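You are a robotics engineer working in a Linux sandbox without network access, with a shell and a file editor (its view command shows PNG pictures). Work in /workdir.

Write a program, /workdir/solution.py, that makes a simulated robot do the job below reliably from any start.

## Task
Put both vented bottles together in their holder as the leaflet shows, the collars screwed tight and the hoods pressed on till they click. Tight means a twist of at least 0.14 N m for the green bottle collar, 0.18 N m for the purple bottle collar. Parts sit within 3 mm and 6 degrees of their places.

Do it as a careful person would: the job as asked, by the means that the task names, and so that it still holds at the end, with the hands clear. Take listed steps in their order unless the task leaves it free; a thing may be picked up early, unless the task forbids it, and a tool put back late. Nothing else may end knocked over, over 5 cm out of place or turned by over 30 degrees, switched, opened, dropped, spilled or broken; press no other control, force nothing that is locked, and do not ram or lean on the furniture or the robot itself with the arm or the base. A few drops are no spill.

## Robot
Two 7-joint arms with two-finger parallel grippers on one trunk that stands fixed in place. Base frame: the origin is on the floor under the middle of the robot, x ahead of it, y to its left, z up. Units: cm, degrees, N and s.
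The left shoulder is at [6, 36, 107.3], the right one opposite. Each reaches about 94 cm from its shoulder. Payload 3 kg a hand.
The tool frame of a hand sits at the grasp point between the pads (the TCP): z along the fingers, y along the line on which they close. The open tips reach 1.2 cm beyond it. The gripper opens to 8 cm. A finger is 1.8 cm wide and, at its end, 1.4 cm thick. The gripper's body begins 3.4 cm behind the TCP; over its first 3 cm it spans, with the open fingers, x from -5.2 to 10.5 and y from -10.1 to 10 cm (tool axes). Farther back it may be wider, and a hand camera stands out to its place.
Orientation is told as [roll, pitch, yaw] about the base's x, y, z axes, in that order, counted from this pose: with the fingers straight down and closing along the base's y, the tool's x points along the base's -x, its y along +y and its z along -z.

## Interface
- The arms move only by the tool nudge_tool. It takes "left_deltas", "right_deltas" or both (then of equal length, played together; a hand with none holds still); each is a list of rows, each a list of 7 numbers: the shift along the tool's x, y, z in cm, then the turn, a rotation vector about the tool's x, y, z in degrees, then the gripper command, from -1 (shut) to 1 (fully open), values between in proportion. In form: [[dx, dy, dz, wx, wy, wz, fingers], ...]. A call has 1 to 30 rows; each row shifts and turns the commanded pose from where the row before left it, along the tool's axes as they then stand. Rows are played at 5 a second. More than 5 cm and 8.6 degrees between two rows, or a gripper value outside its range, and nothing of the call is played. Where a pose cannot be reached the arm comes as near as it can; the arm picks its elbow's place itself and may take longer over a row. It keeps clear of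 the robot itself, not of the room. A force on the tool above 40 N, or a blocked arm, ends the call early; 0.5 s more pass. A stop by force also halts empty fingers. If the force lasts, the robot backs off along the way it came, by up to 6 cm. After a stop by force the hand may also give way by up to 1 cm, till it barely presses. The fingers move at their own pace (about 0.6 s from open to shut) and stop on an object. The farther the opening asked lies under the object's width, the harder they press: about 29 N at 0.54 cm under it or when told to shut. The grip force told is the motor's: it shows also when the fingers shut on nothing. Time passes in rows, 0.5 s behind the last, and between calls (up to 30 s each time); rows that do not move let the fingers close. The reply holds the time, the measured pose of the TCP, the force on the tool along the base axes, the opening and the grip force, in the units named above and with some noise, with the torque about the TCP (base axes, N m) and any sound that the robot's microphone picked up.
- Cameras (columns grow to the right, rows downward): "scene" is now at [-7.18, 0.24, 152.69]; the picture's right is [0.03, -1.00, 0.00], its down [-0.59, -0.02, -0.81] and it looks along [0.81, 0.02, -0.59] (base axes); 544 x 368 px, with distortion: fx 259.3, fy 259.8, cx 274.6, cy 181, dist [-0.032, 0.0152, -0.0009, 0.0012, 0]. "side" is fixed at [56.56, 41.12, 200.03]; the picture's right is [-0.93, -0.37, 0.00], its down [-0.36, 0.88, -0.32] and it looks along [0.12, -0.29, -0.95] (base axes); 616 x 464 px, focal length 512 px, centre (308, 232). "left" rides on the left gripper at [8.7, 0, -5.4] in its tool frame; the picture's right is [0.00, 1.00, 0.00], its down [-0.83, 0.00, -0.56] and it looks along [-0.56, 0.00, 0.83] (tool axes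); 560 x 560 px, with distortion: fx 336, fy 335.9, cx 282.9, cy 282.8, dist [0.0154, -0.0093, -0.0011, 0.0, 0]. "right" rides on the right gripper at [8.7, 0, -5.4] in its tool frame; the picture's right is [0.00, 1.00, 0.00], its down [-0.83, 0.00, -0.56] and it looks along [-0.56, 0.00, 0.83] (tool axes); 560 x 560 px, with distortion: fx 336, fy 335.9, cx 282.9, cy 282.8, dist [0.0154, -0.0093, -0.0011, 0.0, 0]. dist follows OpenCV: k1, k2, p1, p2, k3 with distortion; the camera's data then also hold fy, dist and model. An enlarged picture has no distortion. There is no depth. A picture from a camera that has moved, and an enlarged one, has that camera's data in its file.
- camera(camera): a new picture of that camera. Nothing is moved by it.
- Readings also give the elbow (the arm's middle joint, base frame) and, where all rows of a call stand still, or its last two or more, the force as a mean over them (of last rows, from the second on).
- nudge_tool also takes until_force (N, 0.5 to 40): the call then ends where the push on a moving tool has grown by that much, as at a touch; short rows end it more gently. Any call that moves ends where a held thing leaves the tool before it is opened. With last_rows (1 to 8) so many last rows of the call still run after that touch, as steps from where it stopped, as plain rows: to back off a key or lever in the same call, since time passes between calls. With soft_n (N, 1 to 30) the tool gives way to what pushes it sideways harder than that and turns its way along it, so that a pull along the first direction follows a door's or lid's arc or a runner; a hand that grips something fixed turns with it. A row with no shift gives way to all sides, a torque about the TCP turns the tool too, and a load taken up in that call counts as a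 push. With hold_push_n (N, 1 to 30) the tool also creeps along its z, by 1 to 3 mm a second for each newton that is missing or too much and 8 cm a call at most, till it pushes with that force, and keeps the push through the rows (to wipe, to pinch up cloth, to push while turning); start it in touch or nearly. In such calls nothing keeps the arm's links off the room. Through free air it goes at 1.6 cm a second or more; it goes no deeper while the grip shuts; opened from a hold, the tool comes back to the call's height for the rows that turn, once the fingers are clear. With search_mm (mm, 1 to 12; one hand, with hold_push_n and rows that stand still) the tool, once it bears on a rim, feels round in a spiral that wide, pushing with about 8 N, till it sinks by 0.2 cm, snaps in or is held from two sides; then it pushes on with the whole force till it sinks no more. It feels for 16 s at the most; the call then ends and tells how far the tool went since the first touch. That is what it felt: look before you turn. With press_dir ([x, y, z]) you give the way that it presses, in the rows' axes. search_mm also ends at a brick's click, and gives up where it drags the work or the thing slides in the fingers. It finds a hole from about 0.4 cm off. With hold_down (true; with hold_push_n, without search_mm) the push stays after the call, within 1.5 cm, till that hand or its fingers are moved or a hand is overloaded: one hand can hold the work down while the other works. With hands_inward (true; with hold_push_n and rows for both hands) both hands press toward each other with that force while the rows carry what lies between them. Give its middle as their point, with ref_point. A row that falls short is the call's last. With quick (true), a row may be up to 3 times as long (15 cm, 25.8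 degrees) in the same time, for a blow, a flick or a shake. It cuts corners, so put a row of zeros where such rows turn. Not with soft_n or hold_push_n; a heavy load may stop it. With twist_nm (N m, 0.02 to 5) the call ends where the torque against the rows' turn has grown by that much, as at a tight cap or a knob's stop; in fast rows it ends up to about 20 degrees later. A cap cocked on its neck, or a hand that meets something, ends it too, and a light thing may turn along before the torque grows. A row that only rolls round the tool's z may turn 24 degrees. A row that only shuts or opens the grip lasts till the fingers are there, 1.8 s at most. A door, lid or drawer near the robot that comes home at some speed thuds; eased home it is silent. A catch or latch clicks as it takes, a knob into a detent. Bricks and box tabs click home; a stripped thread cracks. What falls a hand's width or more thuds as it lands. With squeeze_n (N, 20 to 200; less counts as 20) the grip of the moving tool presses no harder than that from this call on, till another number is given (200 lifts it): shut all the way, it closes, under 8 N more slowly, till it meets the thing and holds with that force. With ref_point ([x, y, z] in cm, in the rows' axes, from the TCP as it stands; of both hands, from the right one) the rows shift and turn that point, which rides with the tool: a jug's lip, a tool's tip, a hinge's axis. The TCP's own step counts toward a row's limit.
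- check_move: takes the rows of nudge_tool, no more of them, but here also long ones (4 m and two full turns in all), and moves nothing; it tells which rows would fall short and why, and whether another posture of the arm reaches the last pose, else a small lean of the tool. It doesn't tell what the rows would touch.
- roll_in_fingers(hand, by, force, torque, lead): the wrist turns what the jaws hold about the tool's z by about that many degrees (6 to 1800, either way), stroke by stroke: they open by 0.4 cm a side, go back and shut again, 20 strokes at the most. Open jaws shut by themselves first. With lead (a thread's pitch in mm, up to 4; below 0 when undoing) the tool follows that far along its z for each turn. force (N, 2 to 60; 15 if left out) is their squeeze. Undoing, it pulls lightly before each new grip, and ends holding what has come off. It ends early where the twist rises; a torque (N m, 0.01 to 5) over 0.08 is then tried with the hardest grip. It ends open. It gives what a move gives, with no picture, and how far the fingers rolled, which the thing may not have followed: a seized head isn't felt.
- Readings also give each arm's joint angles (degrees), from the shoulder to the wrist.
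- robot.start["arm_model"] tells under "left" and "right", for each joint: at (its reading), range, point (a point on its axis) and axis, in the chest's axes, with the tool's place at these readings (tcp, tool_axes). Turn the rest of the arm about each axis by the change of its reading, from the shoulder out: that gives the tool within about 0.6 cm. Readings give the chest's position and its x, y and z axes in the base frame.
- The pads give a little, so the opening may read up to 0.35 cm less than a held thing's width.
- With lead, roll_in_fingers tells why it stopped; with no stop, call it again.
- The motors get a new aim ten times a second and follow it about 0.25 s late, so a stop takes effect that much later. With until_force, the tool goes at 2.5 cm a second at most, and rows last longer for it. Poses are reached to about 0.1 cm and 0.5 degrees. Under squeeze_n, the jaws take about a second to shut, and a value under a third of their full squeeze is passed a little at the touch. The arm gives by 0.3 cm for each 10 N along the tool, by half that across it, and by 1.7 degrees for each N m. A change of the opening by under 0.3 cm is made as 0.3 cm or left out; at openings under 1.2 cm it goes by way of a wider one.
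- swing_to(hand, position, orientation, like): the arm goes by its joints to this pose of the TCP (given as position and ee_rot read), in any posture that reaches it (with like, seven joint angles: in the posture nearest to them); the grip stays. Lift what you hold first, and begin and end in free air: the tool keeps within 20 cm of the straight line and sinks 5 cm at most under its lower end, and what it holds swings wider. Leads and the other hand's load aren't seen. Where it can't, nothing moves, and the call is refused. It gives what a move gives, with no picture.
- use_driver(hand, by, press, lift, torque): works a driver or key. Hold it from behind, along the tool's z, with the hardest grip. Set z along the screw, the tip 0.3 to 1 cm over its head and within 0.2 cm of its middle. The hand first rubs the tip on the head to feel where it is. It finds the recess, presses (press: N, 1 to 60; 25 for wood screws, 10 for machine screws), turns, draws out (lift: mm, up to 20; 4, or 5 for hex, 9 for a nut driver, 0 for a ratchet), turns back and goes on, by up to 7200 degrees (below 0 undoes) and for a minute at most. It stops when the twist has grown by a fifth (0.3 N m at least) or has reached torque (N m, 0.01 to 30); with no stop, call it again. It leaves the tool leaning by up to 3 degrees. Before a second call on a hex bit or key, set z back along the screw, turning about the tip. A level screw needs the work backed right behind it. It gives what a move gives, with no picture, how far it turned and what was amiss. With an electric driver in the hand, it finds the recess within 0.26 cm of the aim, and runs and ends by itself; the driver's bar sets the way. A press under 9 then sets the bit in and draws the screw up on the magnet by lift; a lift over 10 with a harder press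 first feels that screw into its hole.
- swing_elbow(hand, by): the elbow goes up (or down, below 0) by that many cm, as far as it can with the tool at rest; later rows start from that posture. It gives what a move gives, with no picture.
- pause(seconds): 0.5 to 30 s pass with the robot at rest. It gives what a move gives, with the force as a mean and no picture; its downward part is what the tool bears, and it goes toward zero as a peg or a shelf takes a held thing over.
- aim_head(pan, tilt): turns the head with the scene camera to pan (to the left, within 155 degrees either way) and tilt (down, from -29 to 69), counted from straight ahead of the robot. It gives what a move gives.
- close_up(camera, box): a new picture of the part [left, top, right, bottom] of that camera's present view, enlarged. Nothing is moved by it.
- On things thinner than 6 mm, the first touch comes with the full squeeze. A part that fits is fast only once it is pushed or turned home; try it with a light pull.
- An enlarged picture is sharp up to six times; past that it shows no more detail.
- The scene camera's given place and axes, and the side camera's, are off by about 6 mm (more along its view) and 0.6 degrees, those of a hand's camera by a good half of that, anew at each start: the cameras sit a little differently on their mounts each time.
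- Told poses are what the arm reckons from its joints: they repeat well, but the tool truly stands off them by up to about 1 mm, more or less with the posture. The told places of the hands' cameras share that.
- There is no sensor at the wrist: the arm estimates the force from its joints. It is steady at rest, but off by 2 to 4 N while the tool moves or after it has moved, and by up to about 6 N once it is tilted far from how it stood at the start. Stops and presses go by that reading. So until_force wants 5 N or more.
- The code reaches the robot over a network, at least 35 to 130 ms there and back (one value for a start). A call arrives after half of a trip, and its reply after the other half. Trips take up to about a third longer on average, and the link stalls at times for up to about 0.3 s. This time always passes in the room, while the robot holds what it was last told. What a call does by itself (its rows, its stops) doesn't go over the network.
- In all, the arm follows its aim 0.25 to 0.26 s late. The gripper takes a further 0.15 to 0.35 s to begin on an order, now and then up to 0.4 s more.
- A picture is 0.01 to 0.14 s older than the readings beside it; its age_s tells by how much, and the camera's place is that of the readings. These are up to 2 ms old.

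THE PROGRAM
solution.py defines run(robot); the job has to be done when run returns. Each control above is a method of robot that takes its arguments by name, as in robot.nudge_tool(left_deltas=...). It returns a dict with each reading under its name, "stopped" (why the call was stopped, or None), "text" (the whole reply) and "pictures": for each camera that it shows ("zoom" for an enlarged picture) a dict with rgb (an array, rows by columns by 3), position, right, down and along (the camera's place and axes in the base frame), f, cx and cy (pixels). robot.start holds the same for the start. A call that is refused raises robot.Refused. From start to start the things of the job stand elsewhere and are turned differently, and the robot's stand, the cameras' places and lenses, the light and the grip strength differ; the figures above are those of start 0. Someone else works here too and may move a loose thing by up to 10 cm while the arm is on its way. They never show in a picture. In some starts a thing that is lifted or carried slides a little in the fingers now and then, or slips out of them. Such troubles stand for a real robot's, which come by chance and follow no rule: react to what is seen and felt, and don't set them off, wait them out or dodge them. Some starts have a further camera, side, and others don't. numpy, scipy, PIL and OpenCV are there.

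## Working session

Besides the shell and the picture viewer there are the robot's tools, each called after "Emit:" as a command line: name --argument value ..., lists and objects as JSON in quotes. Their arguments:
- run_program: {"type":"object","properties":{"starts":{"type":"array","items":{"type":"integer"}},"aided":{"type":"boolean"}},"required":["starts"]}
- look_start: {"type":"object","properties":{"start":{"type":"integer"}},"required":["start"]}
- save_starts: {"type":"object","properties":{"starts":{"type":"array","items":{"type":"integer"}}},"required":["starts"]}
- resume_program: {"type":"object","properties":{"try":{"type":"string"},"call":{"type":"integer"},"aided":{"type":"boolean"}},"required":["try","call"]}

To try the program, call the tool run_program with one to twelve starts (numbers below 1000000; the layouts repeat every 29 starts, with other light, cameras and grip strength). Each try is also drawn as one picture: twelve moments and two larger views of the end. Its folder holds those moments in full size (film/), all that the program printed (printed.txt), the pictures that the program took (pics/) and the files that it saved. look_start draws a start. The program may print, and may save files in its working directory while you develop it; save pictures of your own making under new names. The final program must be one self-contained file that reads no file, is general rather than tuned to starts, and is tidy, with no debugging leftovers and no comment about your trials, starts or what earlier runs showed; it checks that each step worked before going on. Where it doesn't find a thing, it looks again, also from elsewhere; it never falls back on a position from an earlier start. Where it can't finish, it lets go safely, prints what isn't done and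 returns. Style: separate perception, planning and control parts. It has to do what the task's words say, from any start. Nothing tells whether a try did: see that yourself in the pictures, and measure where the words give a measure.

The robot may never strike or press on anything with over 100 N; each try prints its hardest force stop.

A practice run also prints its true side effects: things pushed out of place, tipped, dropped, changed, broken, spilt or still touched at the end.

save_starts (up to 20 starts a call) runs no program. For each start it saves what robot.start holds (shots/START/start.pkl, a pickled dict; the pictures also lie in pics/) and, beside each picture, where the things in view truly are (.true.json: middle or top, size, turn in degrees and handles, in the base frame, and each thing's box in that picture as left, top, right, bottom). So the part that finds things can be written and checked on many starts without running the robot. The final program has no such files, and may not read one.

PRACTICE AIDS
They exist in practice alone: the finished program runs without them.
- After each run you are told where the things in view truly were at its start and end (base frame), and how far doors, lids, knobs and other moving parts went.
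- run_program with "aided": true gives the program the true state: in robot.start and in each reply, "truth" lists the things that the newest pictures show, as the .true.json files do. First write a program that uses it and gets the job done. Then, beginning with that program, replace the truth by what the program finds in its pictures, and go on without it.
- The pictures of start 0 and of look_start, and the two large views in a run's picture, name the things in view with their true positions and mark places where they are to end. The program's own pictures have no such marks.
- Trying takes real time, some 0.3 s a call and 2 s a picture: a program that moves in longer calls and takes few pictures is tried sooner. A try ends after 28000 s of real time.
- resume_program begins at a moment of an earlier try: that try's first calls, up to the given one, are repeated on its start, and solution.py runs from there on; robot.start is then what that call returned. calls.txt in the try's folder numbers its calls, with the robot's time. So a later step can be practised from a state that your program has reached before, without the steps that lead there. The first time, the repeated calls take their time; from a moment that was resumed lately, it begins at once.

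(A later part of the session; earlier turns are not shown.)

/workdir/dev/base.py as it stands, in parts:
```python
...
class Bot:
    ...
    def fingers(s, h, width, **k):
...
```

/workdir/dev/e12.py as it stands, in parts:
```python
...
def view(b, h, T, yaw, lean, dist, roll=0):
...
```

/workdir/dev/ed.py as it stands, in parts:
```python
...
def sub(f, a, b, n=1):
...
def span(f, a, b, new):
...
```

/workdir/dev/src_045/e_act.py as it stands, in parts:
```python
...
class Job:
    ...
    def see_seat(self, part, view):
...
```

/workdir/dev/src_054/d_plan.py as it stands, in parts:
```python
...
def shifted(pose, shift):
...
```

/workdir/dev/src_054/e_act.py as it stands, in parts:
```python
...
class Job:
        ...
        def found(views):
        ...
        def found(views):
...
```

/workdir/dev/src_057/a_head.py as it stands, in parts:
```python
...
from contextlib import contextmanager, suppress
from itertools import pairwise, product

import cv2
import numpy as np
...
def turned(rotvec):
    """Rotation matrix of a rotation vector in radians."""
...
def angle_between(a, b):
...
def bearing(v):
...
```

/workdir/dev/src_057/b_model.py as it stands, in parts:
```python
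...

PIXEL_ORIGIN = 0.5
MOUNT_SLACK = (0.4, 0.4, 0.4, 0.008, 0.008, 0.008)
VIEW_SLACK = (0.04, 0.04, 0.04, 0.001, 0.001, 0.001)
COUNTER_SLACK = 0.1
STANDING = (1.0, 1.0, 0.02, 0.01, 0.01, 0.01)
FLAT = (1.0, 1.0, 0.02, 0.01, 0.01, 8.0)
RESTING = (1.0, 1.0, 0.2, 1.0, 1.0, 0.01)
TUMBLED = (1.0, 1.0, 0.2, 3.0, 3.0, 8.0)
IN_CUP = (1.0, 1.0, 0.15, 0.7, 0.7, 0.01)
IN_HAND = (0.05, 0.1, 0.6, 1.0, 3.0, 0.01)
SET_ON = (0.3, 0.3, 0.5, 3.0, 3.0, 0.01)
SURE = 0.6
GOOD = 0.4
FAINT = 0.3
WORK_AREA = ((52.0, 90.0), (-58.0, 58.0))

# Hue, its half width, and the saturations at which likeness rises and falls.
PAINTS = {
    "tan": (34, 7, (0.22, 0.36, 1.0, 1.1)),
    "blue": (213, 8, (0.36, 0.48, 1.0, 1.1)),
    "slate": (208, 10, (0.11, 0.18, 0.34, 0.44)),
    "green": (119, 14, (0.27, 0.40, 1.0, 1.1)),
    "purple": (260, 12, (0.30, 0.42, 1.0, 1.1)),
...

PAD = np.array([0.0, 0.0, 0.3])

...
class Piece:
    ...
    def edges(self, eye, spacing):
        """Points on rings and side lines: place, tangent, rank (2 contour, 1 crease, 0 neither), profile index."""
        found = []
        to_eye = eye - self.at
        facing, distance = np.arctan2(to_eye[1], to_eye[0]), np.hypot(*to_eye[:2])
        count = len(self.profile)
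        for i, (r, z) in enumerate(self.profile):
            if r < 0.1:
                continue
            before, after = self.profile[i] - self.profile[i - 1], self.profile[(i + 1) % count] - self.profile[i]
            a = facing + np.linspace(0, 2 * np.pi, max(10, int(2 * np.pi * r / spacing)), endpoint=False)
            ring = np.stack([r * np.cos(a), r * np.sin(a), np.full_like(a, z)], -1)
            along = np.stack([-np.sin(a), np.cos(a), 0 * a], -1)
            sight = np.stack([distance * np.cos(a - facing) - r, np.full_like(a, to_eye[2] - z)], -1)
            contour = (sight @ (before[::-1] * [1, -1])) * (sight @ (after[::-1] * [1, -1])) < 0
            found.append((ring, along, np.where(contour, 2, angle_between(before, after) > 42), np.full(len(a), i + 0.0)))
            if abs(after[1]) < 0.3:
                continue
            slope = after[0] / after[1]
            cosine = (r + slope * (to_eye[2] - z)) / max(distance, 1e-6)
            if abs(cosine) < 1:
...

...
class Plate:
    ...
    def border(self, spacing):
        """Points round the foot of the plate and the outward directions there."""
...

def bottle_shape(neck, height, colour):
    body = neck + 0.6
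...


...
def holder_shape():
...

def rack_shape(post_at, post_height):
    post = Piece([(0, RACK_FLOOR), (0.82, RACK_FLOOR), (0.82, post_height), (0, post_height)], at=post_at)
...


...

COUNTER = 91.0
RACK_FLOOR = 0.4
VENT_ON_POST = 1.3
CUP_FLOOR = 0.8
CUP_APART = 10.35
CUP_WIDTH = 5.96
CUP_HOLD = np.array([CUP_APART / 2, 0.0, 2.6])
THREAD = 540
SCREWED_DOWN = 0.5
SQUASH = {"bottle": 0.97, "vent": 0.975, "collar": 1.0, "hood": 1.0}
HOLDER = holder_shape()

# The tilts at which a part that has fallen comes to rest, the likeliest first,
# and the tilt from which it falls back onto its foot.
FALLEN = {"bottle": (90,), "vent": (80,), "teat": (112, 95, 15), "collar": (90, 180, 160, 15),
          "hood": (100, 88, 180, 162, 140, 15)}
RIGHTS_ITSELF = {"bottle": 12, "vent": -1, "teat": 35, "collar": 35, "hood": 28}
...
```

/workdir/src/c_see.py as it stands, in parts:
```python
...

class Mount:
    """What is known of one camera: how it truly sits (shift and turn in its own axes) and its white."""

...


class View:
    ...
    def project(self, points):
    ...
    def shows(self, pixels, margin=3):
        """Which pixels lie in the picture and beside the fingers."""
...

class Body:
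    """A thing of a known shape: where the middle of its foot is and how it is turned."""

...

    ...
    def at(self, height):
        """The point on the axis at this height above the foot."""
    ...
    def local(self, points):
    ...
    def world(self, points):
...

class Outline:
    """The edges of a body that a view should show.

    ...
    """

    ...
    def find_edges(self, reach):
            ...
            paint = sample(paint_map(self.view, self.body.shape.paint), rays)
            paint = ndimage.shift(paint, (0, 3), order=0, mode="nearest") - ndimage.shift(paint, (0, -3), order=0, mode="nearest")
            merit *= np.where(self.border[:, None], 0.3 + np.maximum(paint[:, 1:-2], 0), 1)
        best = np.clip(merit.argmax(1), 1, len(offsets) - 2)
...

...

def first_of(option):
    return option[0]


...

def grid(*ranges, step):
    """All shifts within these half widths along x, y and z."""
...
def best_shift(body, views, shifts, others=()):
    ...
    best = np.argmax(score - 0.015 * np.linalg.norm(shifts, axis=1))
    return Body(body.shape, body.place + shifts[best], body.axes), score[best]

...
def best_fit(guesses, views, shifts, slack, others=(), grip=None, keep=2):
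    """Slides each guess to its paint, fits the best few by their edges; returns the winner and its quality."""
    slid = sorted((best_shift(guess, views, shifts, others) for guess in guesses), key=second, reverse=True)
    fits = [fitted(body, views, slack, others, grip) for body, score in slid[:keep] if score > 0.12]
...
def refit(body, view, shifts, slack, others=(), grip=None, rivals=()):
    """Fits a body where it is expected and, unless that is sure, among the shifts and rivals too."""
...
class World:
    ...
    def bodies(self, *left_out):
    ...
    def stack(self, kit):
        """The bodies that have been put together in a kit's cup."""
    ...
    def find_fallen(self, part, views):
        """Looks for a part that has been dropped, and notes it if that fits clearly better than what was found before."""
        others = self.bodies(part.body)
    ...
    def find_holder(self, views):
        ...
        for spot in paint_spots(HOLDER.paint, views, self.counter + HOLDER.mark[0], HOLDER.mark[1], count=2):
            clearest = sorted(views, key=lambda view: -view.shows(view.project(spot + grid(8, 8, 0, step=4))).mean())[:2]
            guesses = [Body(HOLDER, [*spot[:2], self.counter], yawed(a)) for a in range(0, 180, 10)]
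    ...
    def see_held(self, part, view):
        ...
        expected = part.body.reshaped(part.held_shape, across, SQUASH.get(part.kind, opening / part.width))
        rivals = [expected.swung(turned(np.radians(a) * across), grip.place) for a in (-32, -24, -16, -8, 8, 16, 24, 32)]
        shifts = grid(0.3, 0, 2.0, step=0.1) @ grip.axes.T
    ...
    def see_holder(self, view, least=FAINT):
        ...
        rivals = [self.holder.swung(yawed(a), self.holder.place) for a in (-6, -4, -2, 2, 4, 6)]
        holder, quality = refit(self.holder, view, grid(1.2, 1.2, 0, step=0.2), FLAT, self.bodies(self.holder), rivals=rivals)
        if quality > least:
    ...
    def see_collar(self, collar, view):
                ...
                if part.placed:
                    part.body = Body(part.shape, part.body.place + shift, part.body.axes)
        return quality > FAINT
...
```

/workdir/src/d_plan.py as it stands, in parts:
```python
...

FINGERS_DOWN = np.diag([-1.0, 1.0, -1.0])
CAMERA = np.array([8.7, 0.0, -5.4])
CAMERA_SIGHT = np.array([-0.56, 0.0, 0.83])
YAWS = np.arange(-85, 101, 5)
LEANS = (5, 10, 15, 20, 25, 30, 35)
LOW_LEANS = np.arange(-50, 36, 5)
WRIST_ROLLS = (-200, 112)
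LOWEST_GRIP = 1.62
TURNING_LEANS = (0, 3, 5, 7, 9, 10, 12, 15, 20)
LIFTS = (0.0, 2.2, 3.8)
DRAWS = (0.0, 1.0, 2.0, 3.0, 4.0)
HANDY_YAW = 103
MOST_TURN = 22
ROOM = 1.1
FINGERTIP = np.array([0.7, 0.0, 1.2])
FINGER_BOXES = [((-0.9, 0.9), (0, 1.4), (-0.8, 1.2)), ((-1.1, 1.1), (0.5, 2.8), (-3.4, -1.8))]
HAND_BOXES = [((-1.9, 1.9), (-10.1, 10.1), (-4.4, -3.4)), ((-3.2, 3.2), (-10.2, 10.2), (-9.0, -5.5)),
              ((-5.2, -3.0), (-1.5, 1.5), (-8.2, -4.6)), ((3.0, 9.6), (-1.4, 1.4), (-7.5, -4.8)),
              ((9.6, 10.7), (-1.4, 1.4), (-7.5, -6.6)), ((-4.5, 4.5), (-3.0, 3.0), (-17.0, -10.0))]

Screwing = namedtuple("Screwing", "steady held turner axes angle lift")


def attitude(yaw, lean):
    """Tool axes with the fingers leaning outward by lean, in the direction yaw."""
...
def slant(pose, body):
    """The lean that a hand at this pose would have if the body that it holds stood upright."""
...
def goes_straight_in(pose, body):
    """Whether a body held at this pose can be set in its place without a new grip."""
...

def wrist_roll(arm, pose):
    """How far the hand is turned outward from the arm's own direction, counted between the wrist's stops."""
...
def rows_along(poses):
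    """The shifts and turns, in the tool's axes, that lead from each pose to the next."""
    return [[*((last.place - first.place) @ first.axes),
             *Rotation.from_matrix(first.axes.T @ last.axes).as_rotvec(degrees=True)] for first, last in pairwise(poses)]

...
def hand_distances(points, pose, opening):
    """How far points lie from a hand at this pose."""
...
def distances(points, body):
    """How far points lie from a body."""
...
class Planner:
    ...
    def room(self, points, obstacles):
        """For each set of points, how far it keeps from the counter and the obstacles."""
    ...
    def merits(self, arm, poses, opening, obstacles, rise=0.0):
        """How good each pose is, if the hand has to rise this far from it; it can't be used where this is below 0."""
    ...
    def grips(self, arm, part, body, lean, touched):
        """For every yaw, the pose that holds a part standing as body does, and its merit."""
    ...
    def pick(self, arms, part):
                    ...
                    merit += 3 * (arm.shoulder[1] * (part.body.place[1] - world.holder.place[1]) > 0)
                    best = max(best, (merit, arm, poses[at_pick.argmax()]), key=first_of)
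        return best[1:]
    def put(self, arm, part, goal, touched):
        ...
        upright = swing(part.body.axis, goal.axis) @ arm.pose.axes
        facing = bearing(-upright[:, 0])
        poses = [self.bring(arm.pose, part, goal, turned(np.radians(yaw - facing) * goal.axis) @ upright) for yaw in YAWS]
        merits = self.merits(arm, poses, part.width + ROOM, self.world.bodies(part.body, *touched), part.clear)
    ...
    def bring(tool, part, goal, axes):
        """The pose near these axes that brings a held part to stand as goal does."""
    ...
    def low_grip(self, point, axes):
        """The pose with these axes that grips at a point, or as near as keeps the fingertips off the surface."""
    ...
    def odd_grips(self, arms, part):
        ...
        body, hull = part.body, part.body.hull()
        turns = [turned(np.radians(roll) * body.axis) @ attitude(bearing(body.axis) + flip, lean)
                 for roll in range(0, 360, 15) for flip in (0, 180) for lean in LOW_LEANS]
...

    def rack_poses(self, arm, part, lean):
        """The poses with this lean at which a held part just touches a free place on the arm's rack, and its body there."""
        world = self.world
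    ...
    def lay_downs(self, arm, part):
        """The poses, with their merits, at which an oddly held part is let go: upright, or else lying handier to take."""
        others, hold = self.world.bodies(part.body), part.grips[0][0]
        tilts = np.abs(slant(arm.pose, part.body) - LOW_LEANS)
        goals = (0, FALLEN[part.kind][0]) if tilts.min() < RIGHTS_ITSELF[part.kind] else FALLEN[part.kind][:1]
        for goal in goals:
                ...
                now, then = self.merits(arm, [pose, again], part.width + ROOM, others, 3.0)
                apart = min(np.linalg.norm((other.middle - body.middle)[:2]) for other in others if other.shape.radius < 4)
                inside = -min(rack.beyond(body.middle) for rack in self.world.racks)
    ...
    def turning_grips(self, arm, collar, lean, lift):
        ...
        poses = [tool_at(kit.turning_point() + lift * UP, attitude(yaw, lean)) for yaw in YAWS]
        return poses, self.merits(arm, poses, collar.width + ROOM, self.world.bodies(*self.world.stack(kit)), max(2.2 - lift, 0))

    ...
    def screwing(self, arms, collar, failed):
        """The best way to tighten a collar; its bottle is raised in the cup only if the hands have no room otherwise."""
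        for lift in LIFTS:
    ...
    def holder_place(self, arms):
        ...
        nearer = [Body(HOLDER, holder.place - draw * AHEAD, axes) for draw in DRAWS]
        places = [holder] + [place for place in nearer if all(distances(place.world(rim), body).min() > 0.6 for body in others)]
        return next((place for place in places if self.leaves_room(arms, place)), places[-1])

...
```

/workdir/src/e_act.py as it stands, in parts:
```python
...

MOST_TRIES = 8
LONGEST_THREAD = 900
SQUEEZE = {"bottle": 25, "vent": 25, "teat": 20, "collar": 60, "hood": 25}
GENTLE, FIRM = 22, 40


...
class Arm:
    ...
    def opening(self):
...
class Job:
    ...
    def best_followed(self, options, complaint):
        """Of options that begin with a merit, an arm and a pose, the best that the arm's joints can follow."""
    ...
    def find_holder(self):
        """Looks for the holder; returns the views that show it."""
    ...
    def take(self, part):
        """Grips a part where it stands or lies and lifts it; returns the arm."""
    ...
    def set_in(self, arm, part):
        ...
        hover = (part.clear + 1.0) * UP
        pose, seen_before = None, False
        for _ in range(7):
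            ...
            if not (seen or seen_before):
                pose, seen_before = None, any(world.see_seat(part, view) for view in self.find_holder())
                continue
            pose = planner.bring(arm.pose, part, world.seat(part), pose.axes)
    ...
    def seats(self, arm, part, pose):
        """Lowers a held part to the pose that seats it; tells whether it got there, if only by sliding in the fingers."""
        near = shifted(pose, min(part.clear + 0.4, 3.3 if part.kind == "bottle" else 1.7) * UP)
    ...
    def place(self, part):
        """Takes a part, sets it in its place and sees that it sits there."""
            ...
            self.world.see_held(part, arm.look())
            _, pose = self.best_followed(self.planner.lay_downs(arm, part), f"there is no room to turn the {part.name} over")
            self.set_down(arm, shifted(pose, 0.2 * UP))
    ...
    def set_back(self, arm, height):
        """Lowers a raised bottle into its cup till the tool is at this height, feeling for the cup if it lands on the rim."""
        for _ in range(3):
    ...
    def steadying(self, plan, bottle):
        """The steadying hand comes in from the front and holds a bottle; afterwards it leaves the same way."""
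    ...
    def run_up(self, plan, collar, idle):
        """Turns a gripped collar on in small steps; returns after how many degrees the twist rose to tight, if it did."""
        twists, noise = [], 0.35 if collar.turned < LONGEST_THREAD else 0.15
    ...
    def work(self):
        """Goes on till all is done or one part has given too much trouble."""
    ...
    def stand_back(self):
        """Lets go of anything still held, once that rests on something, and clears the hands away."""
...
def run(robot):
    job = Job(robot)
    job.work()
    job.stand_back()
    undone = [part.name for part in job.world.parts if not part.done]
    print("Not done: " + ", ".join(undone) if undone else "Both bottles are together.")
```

```bash
cd /workdir; cp -r src dev/src_063; python - <<'E'
exec(open('dev/ed.py').read())
def cut(f, a, b):
    s = open(f).read(); i = s.index(a); j = len(s) if b is None else s.index(b, i + 1); open(f, 'w').write(s[:i] + s[j:]); return s[i:j]
# constants to where they belong
cut(B, "PIXEL_ORIGIN = 0.5", "# Hue, its half width")
cut(B, "COUNTER = 91.0", "# The tilts at which")
tables = cut(B, "# The tilts at which", None)
sub(B, "# Hue, its half width", '''COUNTER = 91.0
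RACK_FLOOR = 0.4
VENT_ON_POST = 1.3
CUP_FLOOR = 0.8
CUP_APART = 10.35
CUP_WIDTH = 5.96
CUP_HOLD = np.array([CUP_APART / 2, 0.0, 2.6])

# A collar turns about this many degrees till it is tight, and sinks this far.
THREAD = 540
SCREWED_DOWN = 0.5

# The share of its width that a part keeps in the grip; the soft teat's follows the opening.
SQUASH = {"bottle": 0.97, "vent": 0.975, "collar": 1.0, "hood": 1.0}

''' + tables.strip() + "\n\n# Hue, its half width")
sub(B, "def rack_shape(", "HOLDER = holder_shape()\n\n\ndef rack_shape(")
sub(B, "PAD = np.array([0.0, 0.0, 0.3])", "# The middle of the pads in tool axes.\nPAD = np.array([0.0, 0.0, 0.3])")
body = cut(C, "class Body:", "class Outline:")
sub(B, "def bottle_shape(", body + "def bottle_shape(")
s = open(B).read().rstrip() + "\n\n\n"; open(B, 'w').write(s)
sub(C, "class Mount:", '''PIXEL_ORIGIN = 0.5
WORK_AREA = ((52.0, 90.0), (-58.0, 58.0))

# How far a camera's mount, a single view (cm, radians) and the counter's height may be off.
MOUNT_SLACK = (0.4, 0.4, 0.4, 0.008, 0.008, 0.008)
VIEW_SLACK = (0.04, 0.04, 0.04, 0.001, 0.001, 0.001)
COUNTER_SLACK = 0.1

# How far a body in each situation is expected to shift (cm) and turn (degrees) in a fit.
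STANDING = (1.0, 1.0, 0.02, 0.01, 0.01, 0.01)
FLAT = (1.0, 1.0, 0.02, 0.01, 0.01, 8.0)
RESTING = (1.0, 1.0, 0.2, 1.0, 1.0, 0.01)
TUMBLED = (1.0, 1.0, 0.2, 3.0, 3.0, 8.0)
IN_CUP = (1.0, 1.0, 0.15, 0.7, 0.7, 0.01)
IN_HAND = (0.05, 0.1, 0.6, 1.0, 3.0, 0.01)
SET_ON = (0.3, 0.3, 0.5, 3.0, 3.0, 0.01)

# Qualities of a fit.
SURE, GOOD, FAINT = 0.6, 0.4, 0.3


class Mount:''')
cut(C, "def first_of(option):", "def grid(")
sub(A, "from itertools import pairwise, product\n", "from itertools import pairwise, product\nfrom operator import itemgetter\n")
for f in (C, D, E):
    s = open(f).read().replace("key=first_of", "key=itemgetter(0)").replace("key=second", "key=itemgetter(1)"); open(f, 'w').write(s)
sub(B, """            found.append((ring, along, np.where(contour, 2, angle_between(before, after) > 42), np.full(len(a), i + 0.0)))""",
"""            rank = np.where(contour, 2, angle_between(before, after) > 42)
            found.append((ring, along, rank, np.full(len(a), float(i))))""")
sub(C, """            paint = ndimage.shift(paint, (0, 3), order=0, mode="nearest") - ndimage.shift(paint, (0, -3), order=0, mode="nearest")
            merit *= np.where(self.border[:, None], 0.3 + np.maximum(paint[:, 1:-2], 0), 1)""",
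"""            inner, outer = (ndimage.shift(paint, (0, k), order=0, mode="nearest")[:, 1:-2] for k in (3, -3))
            merit *= np.where(self.border[:, None], 0.3 + np.maximum(inner - outer, 0), 1)""")
sub(C, '"""Looks for a part that has been dropped, and notes it if that fits clearly better than what was found before."""', '"""Looks for a part that has been dropped, and notes it if that fits clearly better than what was found."""')
sub(C, """            clearest = sorted(views, key=lambda view: -view.shows(view.project(spot + grid(8, 8, 0, step=4))).mean())[:2]""",
"""            around = spot + grid(8, 8, 0, step=4)
            clearest = sorted(views, key=lambda view: -view.shows(view.project(around)).mean())[:2]""")
sub(C, """                best = max(best, best_fit(guesses, clearest, grid(1.0, 1.0, 0, step=0.2), FLAT, others), key=itemgetter(1))""",
"""                found = best_fit(guesses, clearest, grid(1.0, 1.0, 0, step=0.2), FLAT, others)
                best = max(best, found, key=itemgetter(1))""")
sub(C, "for a in (-32, -24, -16, -8, 8, 16, 24, 32)]", "for a in range(-32, 33, 8) if a]")
sub(C, """        holder, quality = refit(self.holder, view, grid(1.2, 1.2, 0, step=0.2), FLAT, self.bodies(self.holder), rivals=rivals)""",
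"""        others = self.bodies(self.holder)
        holder, quality = refit(self.holder, view, grid(1.2, 1.2, 0, step=0.2), FLAT, others, rivals=rivals)""")
sub(C, "Body(part.shape, part.body.place + shift, part.body.axes)", "shifted(part.body, shift)")
sub(C, "return Body(body.shape, body.place + shifts[best], body.axes), score[best]", "return shifted(body, shifts[best]), score[best]")
sub(D, """    return [[*((last.place - first.place) @ first.axes),
             *Rotation.from_matrix(first.axes.T @ last.axes).as_rotvec(degrees=True)] for first, last in pairwise(poses)]""",
"""    return [[*first.local(last.place), *Rotation.from_matrix(first.axes.T @ last.axes).as_rotvec(degrees=True)]
            for first, last in pairwise(poses)]""")
sub(D, """        facing = bearing(-upright[:, 0])
        poses = [self.bring(arm.pose, part, goal, turned(np.radians(yaw - facing) * goal.axis) @ upright) for yaw in YAWS]""",
"""        turns = np.radians(YAWS - bearing(-upright[:, 0]))
        poses = [self.bring(arm.pose, part, goal, turned(turn * goal.axis) @ upright) for turn in turns]""")
span(D, "        turns = [turned(np.radians(roll) * body.axis)", "    def rack_poses", '''        across = [turned(np.radians(roll) * body.axis) @ attitude(bearing(body.axis) + flip, lean)
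                  for roll in range(0, 360, 15) for flip in (0, 180) for lean in LOW_LEANS]
        from_above = [axes for axes in across if axes[2, 2] < -0.5 and abs(axes[2, 1]) < 0.3]
        for arm, (hold, width) in product(arms, part.grips):
            poses = [self.low_grip(body.at(hold), axes) for axes in from_above]
            for pose, merit in zip(poses, self.merits(arm, poses, width + ROOM, self.world.bodies(body), 3.0)):
                if merit > 0 and hand_distances(hull, pose, width + 0.3).min() > 0:
                    yield merit + (hold == part.grips[0][0]) * handiness(pose, body), arm, pose, (hold, width)

''')
sub(D, "def wrist_roll(", '''def handiness(pose, body):
    """A merit for how nearly a hand that holds a body at this pose can stand it up."""
    least_tilt = np.abs(slant(pose, body) - LOW_LEANS).min()
    return np.interp(least_tilt, (0, 30, 36, 95, 125), (7, 4, 0, 0, -6)) + 4 * goes_straight_in(pose, body)


def wrist_roll(''')
sub(D, '"""The poses with this lean at which a held part just touches a free place on the arm\'s rack, and its body there."""', '"""The poses with this lean at which a held part rests on a free place of the arm\'s rack, and its body."""')
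sub(D, '"""The poses, with their merits, at which an oddly held part is let go: upright, or else lying handier to take."""', '"""The poses, with their merits, at which to let go of an oddly held part: upright, or else handier to take."""')
sub(D, """        others, hold = self.world.bodies(part.body), part.grips[0][0]
""", """        others, hold = self.world.bodies(part.body), part.grips[0][0]
        neighbours = np.array([other.middle for other in others if other.shape.radius < 4])
""")
sub(D, "apart = min(np.linalg.norm((other.middle - body.middle)[:2]) for other in others if other.shape.radius < 4)", "apart = np.linalg.norm((neighbours - body.middle)[:, :2], axis=1).min()")
sub(D, """        return poses, self.merits(arm, poses, collar.width + ROOM, self.world.bodies(*self.world.stack(kit)), max(2.2 - lift, 0))""",
"""        obstacles = self.world.bodies(*self.world.stack(kit))
        return poses, self.merits(arm, poses, collar.width + ROOM, obstacles, max(2.2 - lift, 0))""")
sub(D, "its bottle is raised in the cup only if the hands have no room otherwise.", "its bottle is raised in the cup only if the hands need the room.")
sub(D, """        places = [holder] + [place for place in nearer if all(distances(place.world(rim), body).min() > 0.6 for body in others)]
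""", """        free = [place for place in nearer if all(distances(place.world(rim), body).min() > 0.6 for body in others)]
        places = [holder, *free]
""")
sub(D, "FINGERS_DOWN = np.diag", "# The hand: its rest attitude, its camera, and the boxes that hold a finger (y from its pad) and its body.\nFINGERS_DOWN = np.diag")
geo = cut(D, "FINGERTIP = np.array", "\nScrewing = ")
sub(D, "YAWS = np.arange(-85, 101, 5)\n", geo + "\n# The attitudes tried for taking, for low grips and for turning, and the wrist's range.\nYAWS = np.arange(-85, 101, 5)\n")
span(D, "WRIST_ROLLS = (-200, 112)", "Screwing = ", '''TURNING_LEANS = (0, 3, 5, 7, 9, 10, 12, 15, 20)
WRIST_ROLLS = (-200, 112)

# How much wider than a part the fingers open, and how far the tool stays above a surface.
ROOM = 1.1
LOWEST_GRIP = 1.62

# What makes room for two hands at a bottle: raising it in its cup, and drawing and turning the holder.
LIFTS = (0.0, 2.2, 3.8)
DRAWS = (0.0, 1.0, 2.0, 3.0, 4.0)
HANDY_YAW = 103
MOST_TURN = 22

''')
sub(E, "tells whether it got there, if only by sliding in the fingers.", "tells whether it got there, if only by sliding.")
sub(E, """            _, pose = self.best_followed(self.planner.lay_downs(arm, part), f"there is no room to turn the {part.name} over")""",
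"""            options = self.planner.lay_downs(arm, part)
            _, pose = self.best_followed(options, f"there is no room to turn the {part.name} over")""")
sub(E, "Lowers a raised bottle into its cup till the tool is at this height, feeling for the cup if it lands on the rim.", "Lowers a raised bottle till the tool is at this height, feeling for the cup if it lands on the rim.")
sub(E, "Turns a gripped collar on in small steps; returns after how many degrees the twist rose to tight, if it did.", "Turns a gripped collar in small steps; returns after how many degrees it felt tight, if it did.")
sub(E, """                pose, seen_before = None, any(world.see_seat(part, view) for view in self.find_holder())
""", """                seen_before = any(world.see_seat(part, view) for view in self.find_holder())
                pose = None
""")
sub(E, "seen_before", "seen_from_afar", 0)
sub(E, "MOST_TRIES = 8\nLONGEST_THREAD = 900\n", "MOST_TRIES = 8\nLONGEST_THREAD = 900\n\n# Grip forces for carrying each part, and for turning and steadying.\n")
sub(E, """    job.work()
    job.stand_back()
""", """    try:
        job.work()
    finally:
        job.stand_back()
""")
E
dev/mk.sh final;  awk 'length > 120 {print FILENAME":"FNR": "$0}' src/*.py; sed -n 1,75p src/b_model.py; sed -n 1,45p src/d_plan.py; sed -n 1,14p src/e_act.py
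```

```text
2059 solution.py
# ----------------------------------------------------------------------------
# What the parts and the hand look like
# ----------------------------------------------------------------------------

COUNTER = 91.0
RACK_FLOOR = 0.4
VENT_ON_POST = 1.3
CUP_FLOOR = 0.8
CUP_APART = 10.35
CUP_WIDTH = 5.96
CUP_HOLD = np.array([CUP_APART / 2, 0.0, 2.6])

# A collar turns about this many degrees till it is tight, and sinks this far.
THREAD = 540
SCREWED_DOWN = 0.5

# The share of its width that a part keeps in the grip; the soft teat's follows the opening.
SQUASH = {"bottle": 0.97, "vent": 0.975, "collar": 1.0, "hood": 1.0}

# The tilts at which a part that has fallen comes to rest, the likeliest first,
# and the tilt from which it falls back onto its foot.
FALLEN = {"bottle": (90,), "vent": (80,), "teat": (112, 95, 15), "collar": (90, 180, 160, 15),
          "hood": (100, 88, 180, 162, 140, 15)}
RIGHTS_ITSELF = {"bottle": 12, "vent": -1, "teat": 35, "collar": 35, "hood": 28}

# How far aside, too high and askew a part may look and still count as in its place.
SEATED = {"bottle": (0.45, 0.3, 6), "vent": (0.45, 0.3, 6), "teat": (0.45, 0.35, 8),
          "collar": (1.0, 0.75, 10), "hood": (0.6, 0.6, 8)}

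# Hue, its half width, and the saturations at which likeness rises and falls.
PAINTS = {
    "tan": (34, 7, (0.22, 0.36, 1.0, 1.1)),
    "blue": (213, 8, (0.36, 0.48, 1.0, 1.1)),
    "slate": (208, 10, (0.11, 0.18, 0.34, 0.44)),
    "green": (119, 14, (0.27, 0.40, 1.0, 1.1)),
    "purple": (260, 12, (0.30, 0.42, 1.0, 1.1)),
    "green band": (122, 16, (0.10, 0.28, 1.0, 1.1)),
    "purple band": (258, 14, (0.12, 0.28, 1.0, 1.1)),
    "pale green": (118, 18, (0.07, 0.15, 0.34, 0.48)),
    "pale purple": (260, 14, (0.09, 0.17, 0.36, 0.48)),
}


def block(x, y, z):
    """The eight corners of a box given by three ranges."""
    return np.array([[a, b, c] for a in x for b in y for c in z], float)


# The middle of the pads in tool axes.
PAD = np.array([0.0, 0.0, 0.3])

# One finger in tool axes, y counted from its pad, with a margin all round.
FINGER_BLOCKS = [block((-1.0, 1.0), (-0.08, 1.55), (-0.7, 1.3)),
                 np.vstack([block((-1.05, 1.05), (0.3, 1.9), (-0.7, -0.3)),
                            block((-1.3, 1.3), (0.9, 3.5), (-3.6, -2.6))])]


class Piece:
    """A solid of revolution: a closed line of (radius, height) points round an upright axis."""

    CELL = 0.02

    def __init__(self, profile, at=(0.0, 0.0)):
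        self.profile = np.array(profile, float)
        self.at = np.array([*at, 0.0])
        self.radius, self.height = self.profile.max(0)
        self.low = self.profile[:, 1].min()
        self.levels = np.linspace(0, self.height, 60)
        line = np.linspace(self.profile[:-1], self.profile[1:], 20).reshape(-1, 2)
        self.girths = [line[line[:, 1] > level - 0.7, 0].max() for level in self.levels]
        cells = (self.profile + [0, 0.2]) / self.CELL
        self.solid = np.zeros((int(cells[:, 1].max()) + 12, int(cells[:, 0].max()) + 12), np.uint8)
        cv2.fillPoly(self.solid, [np.round(cells * 8).astype(np.int32)], 1, shift=3)
        self.solid = cv2.erode(self.solid, np.ones((5, 5), np.uint8), borderType=cv2.BORDER_REPLICATE)

# ----------------------------------------------------------------------------
# Planning
# ----------------------------------------------------------------------------

# The hand: its rest attitude, its camera, and the boxes that hold a finger (y from its pad) and its body.
FINGERS_DOWN = np.diag([-1.0, 1.0, -1.0])
CAMERA = np.array([8.7, 0.0, -5.4])
CAMERA_SIGHT = np.array([-0.56, 0.0, 0.83])
FINGERTIP = np.array([0.7, 0.0, 1.2])
FINGER_BOXES = [((-0.9, 0.9), (0, 1.4), (-0.8, 1.2)), ((-1.1, 1.1), (0.5, 2.8), (-3.4, -1.8))]
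HAND_BOXES = [((-1.9, 1.9), (-10.1, 10.1), (-4.4, -3.4)), ((-3.2, 3.2), (-10.2, 10.2), (-9.0, -5.5)),
              ((-5.2, -3.0), (-1.5, 1.5), (-8.2, -4.6)), ((3.0, 9.6), (-1.4, 1.4), (-7.5, -4.8)),
              ((9.6, 10.7), (-1.4, 1.4), (-7.5, -6.6)), ((-4.5, 4.5), (-3.0, 3.0), (-17.0, -10.0))]

# The attitudes tried for taking, for low grips and for turning, and the wrist's range.
YAWS = np.arange(-85, 101, 5)
LEANS = (5, 10, 15, 20, 25, 30, 35)
LOW_LEANS = np.arange(-50, 36, 5)
TURNING_LEANS = (0, 3, 5, 7, 9, 10, 12, 15, 20)
WRIST_ROLLS = (-200, 112)

# How much wider than a part the fingers open, and how far the tool stays above a surface.
ROOM = 1.1
LOWEST_GRIP = 1.62

# What makes room for two hands at a bottle: raising it in its cup, and drawing and turning the holder.
LIFTS = (0.0, 2.2, 3.8)
DRAWS = (0.0, 1.0, 2.0, 3.0, 4.0)
HANDY_YAW = 103
MOST_TURN = 22

Screwing = namedtuple("Screwing", "steady held turner axes angle lift")


def attitude(yaw, lean):
    """Tool axes with the fingers leaning outward by lean, in the direction yaw."""
    return Rotation.from_euler("yz", [-lean, yaw], degrees=True).as_matrix() @ FINGERS_DOWN


def tool_at(pad, axes):
    """The tool's pose with the middle of its pads at a point."""
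    return Body(None, pad - axes @ PAD, axes)


def heading(pose):
# ----------------------------------------------------------------------------
# Control
# ----------------------------------------------------------------------------

MOST_TRIES = 8
LONGEST_THREAD = 900

# Grip forces for carrying each part, and for turning and steadying.
SQUEEZE = {"bottle": 25, "vent": 25, "teat": 20, "collar": 60, "hood": 25}
GENTLE, FIRM = 22, 40


def proves(twists, least, noise):
    """Whether the latest of these noisy readings show a twist of at least this much."""
```

```bash
cd /workdir; sed -i 's/A collar turns about this many degrees/A collar turns at least this many degrees/' src/b_model.py; dev/mk.sh
```

```text
2146 solution.py
```

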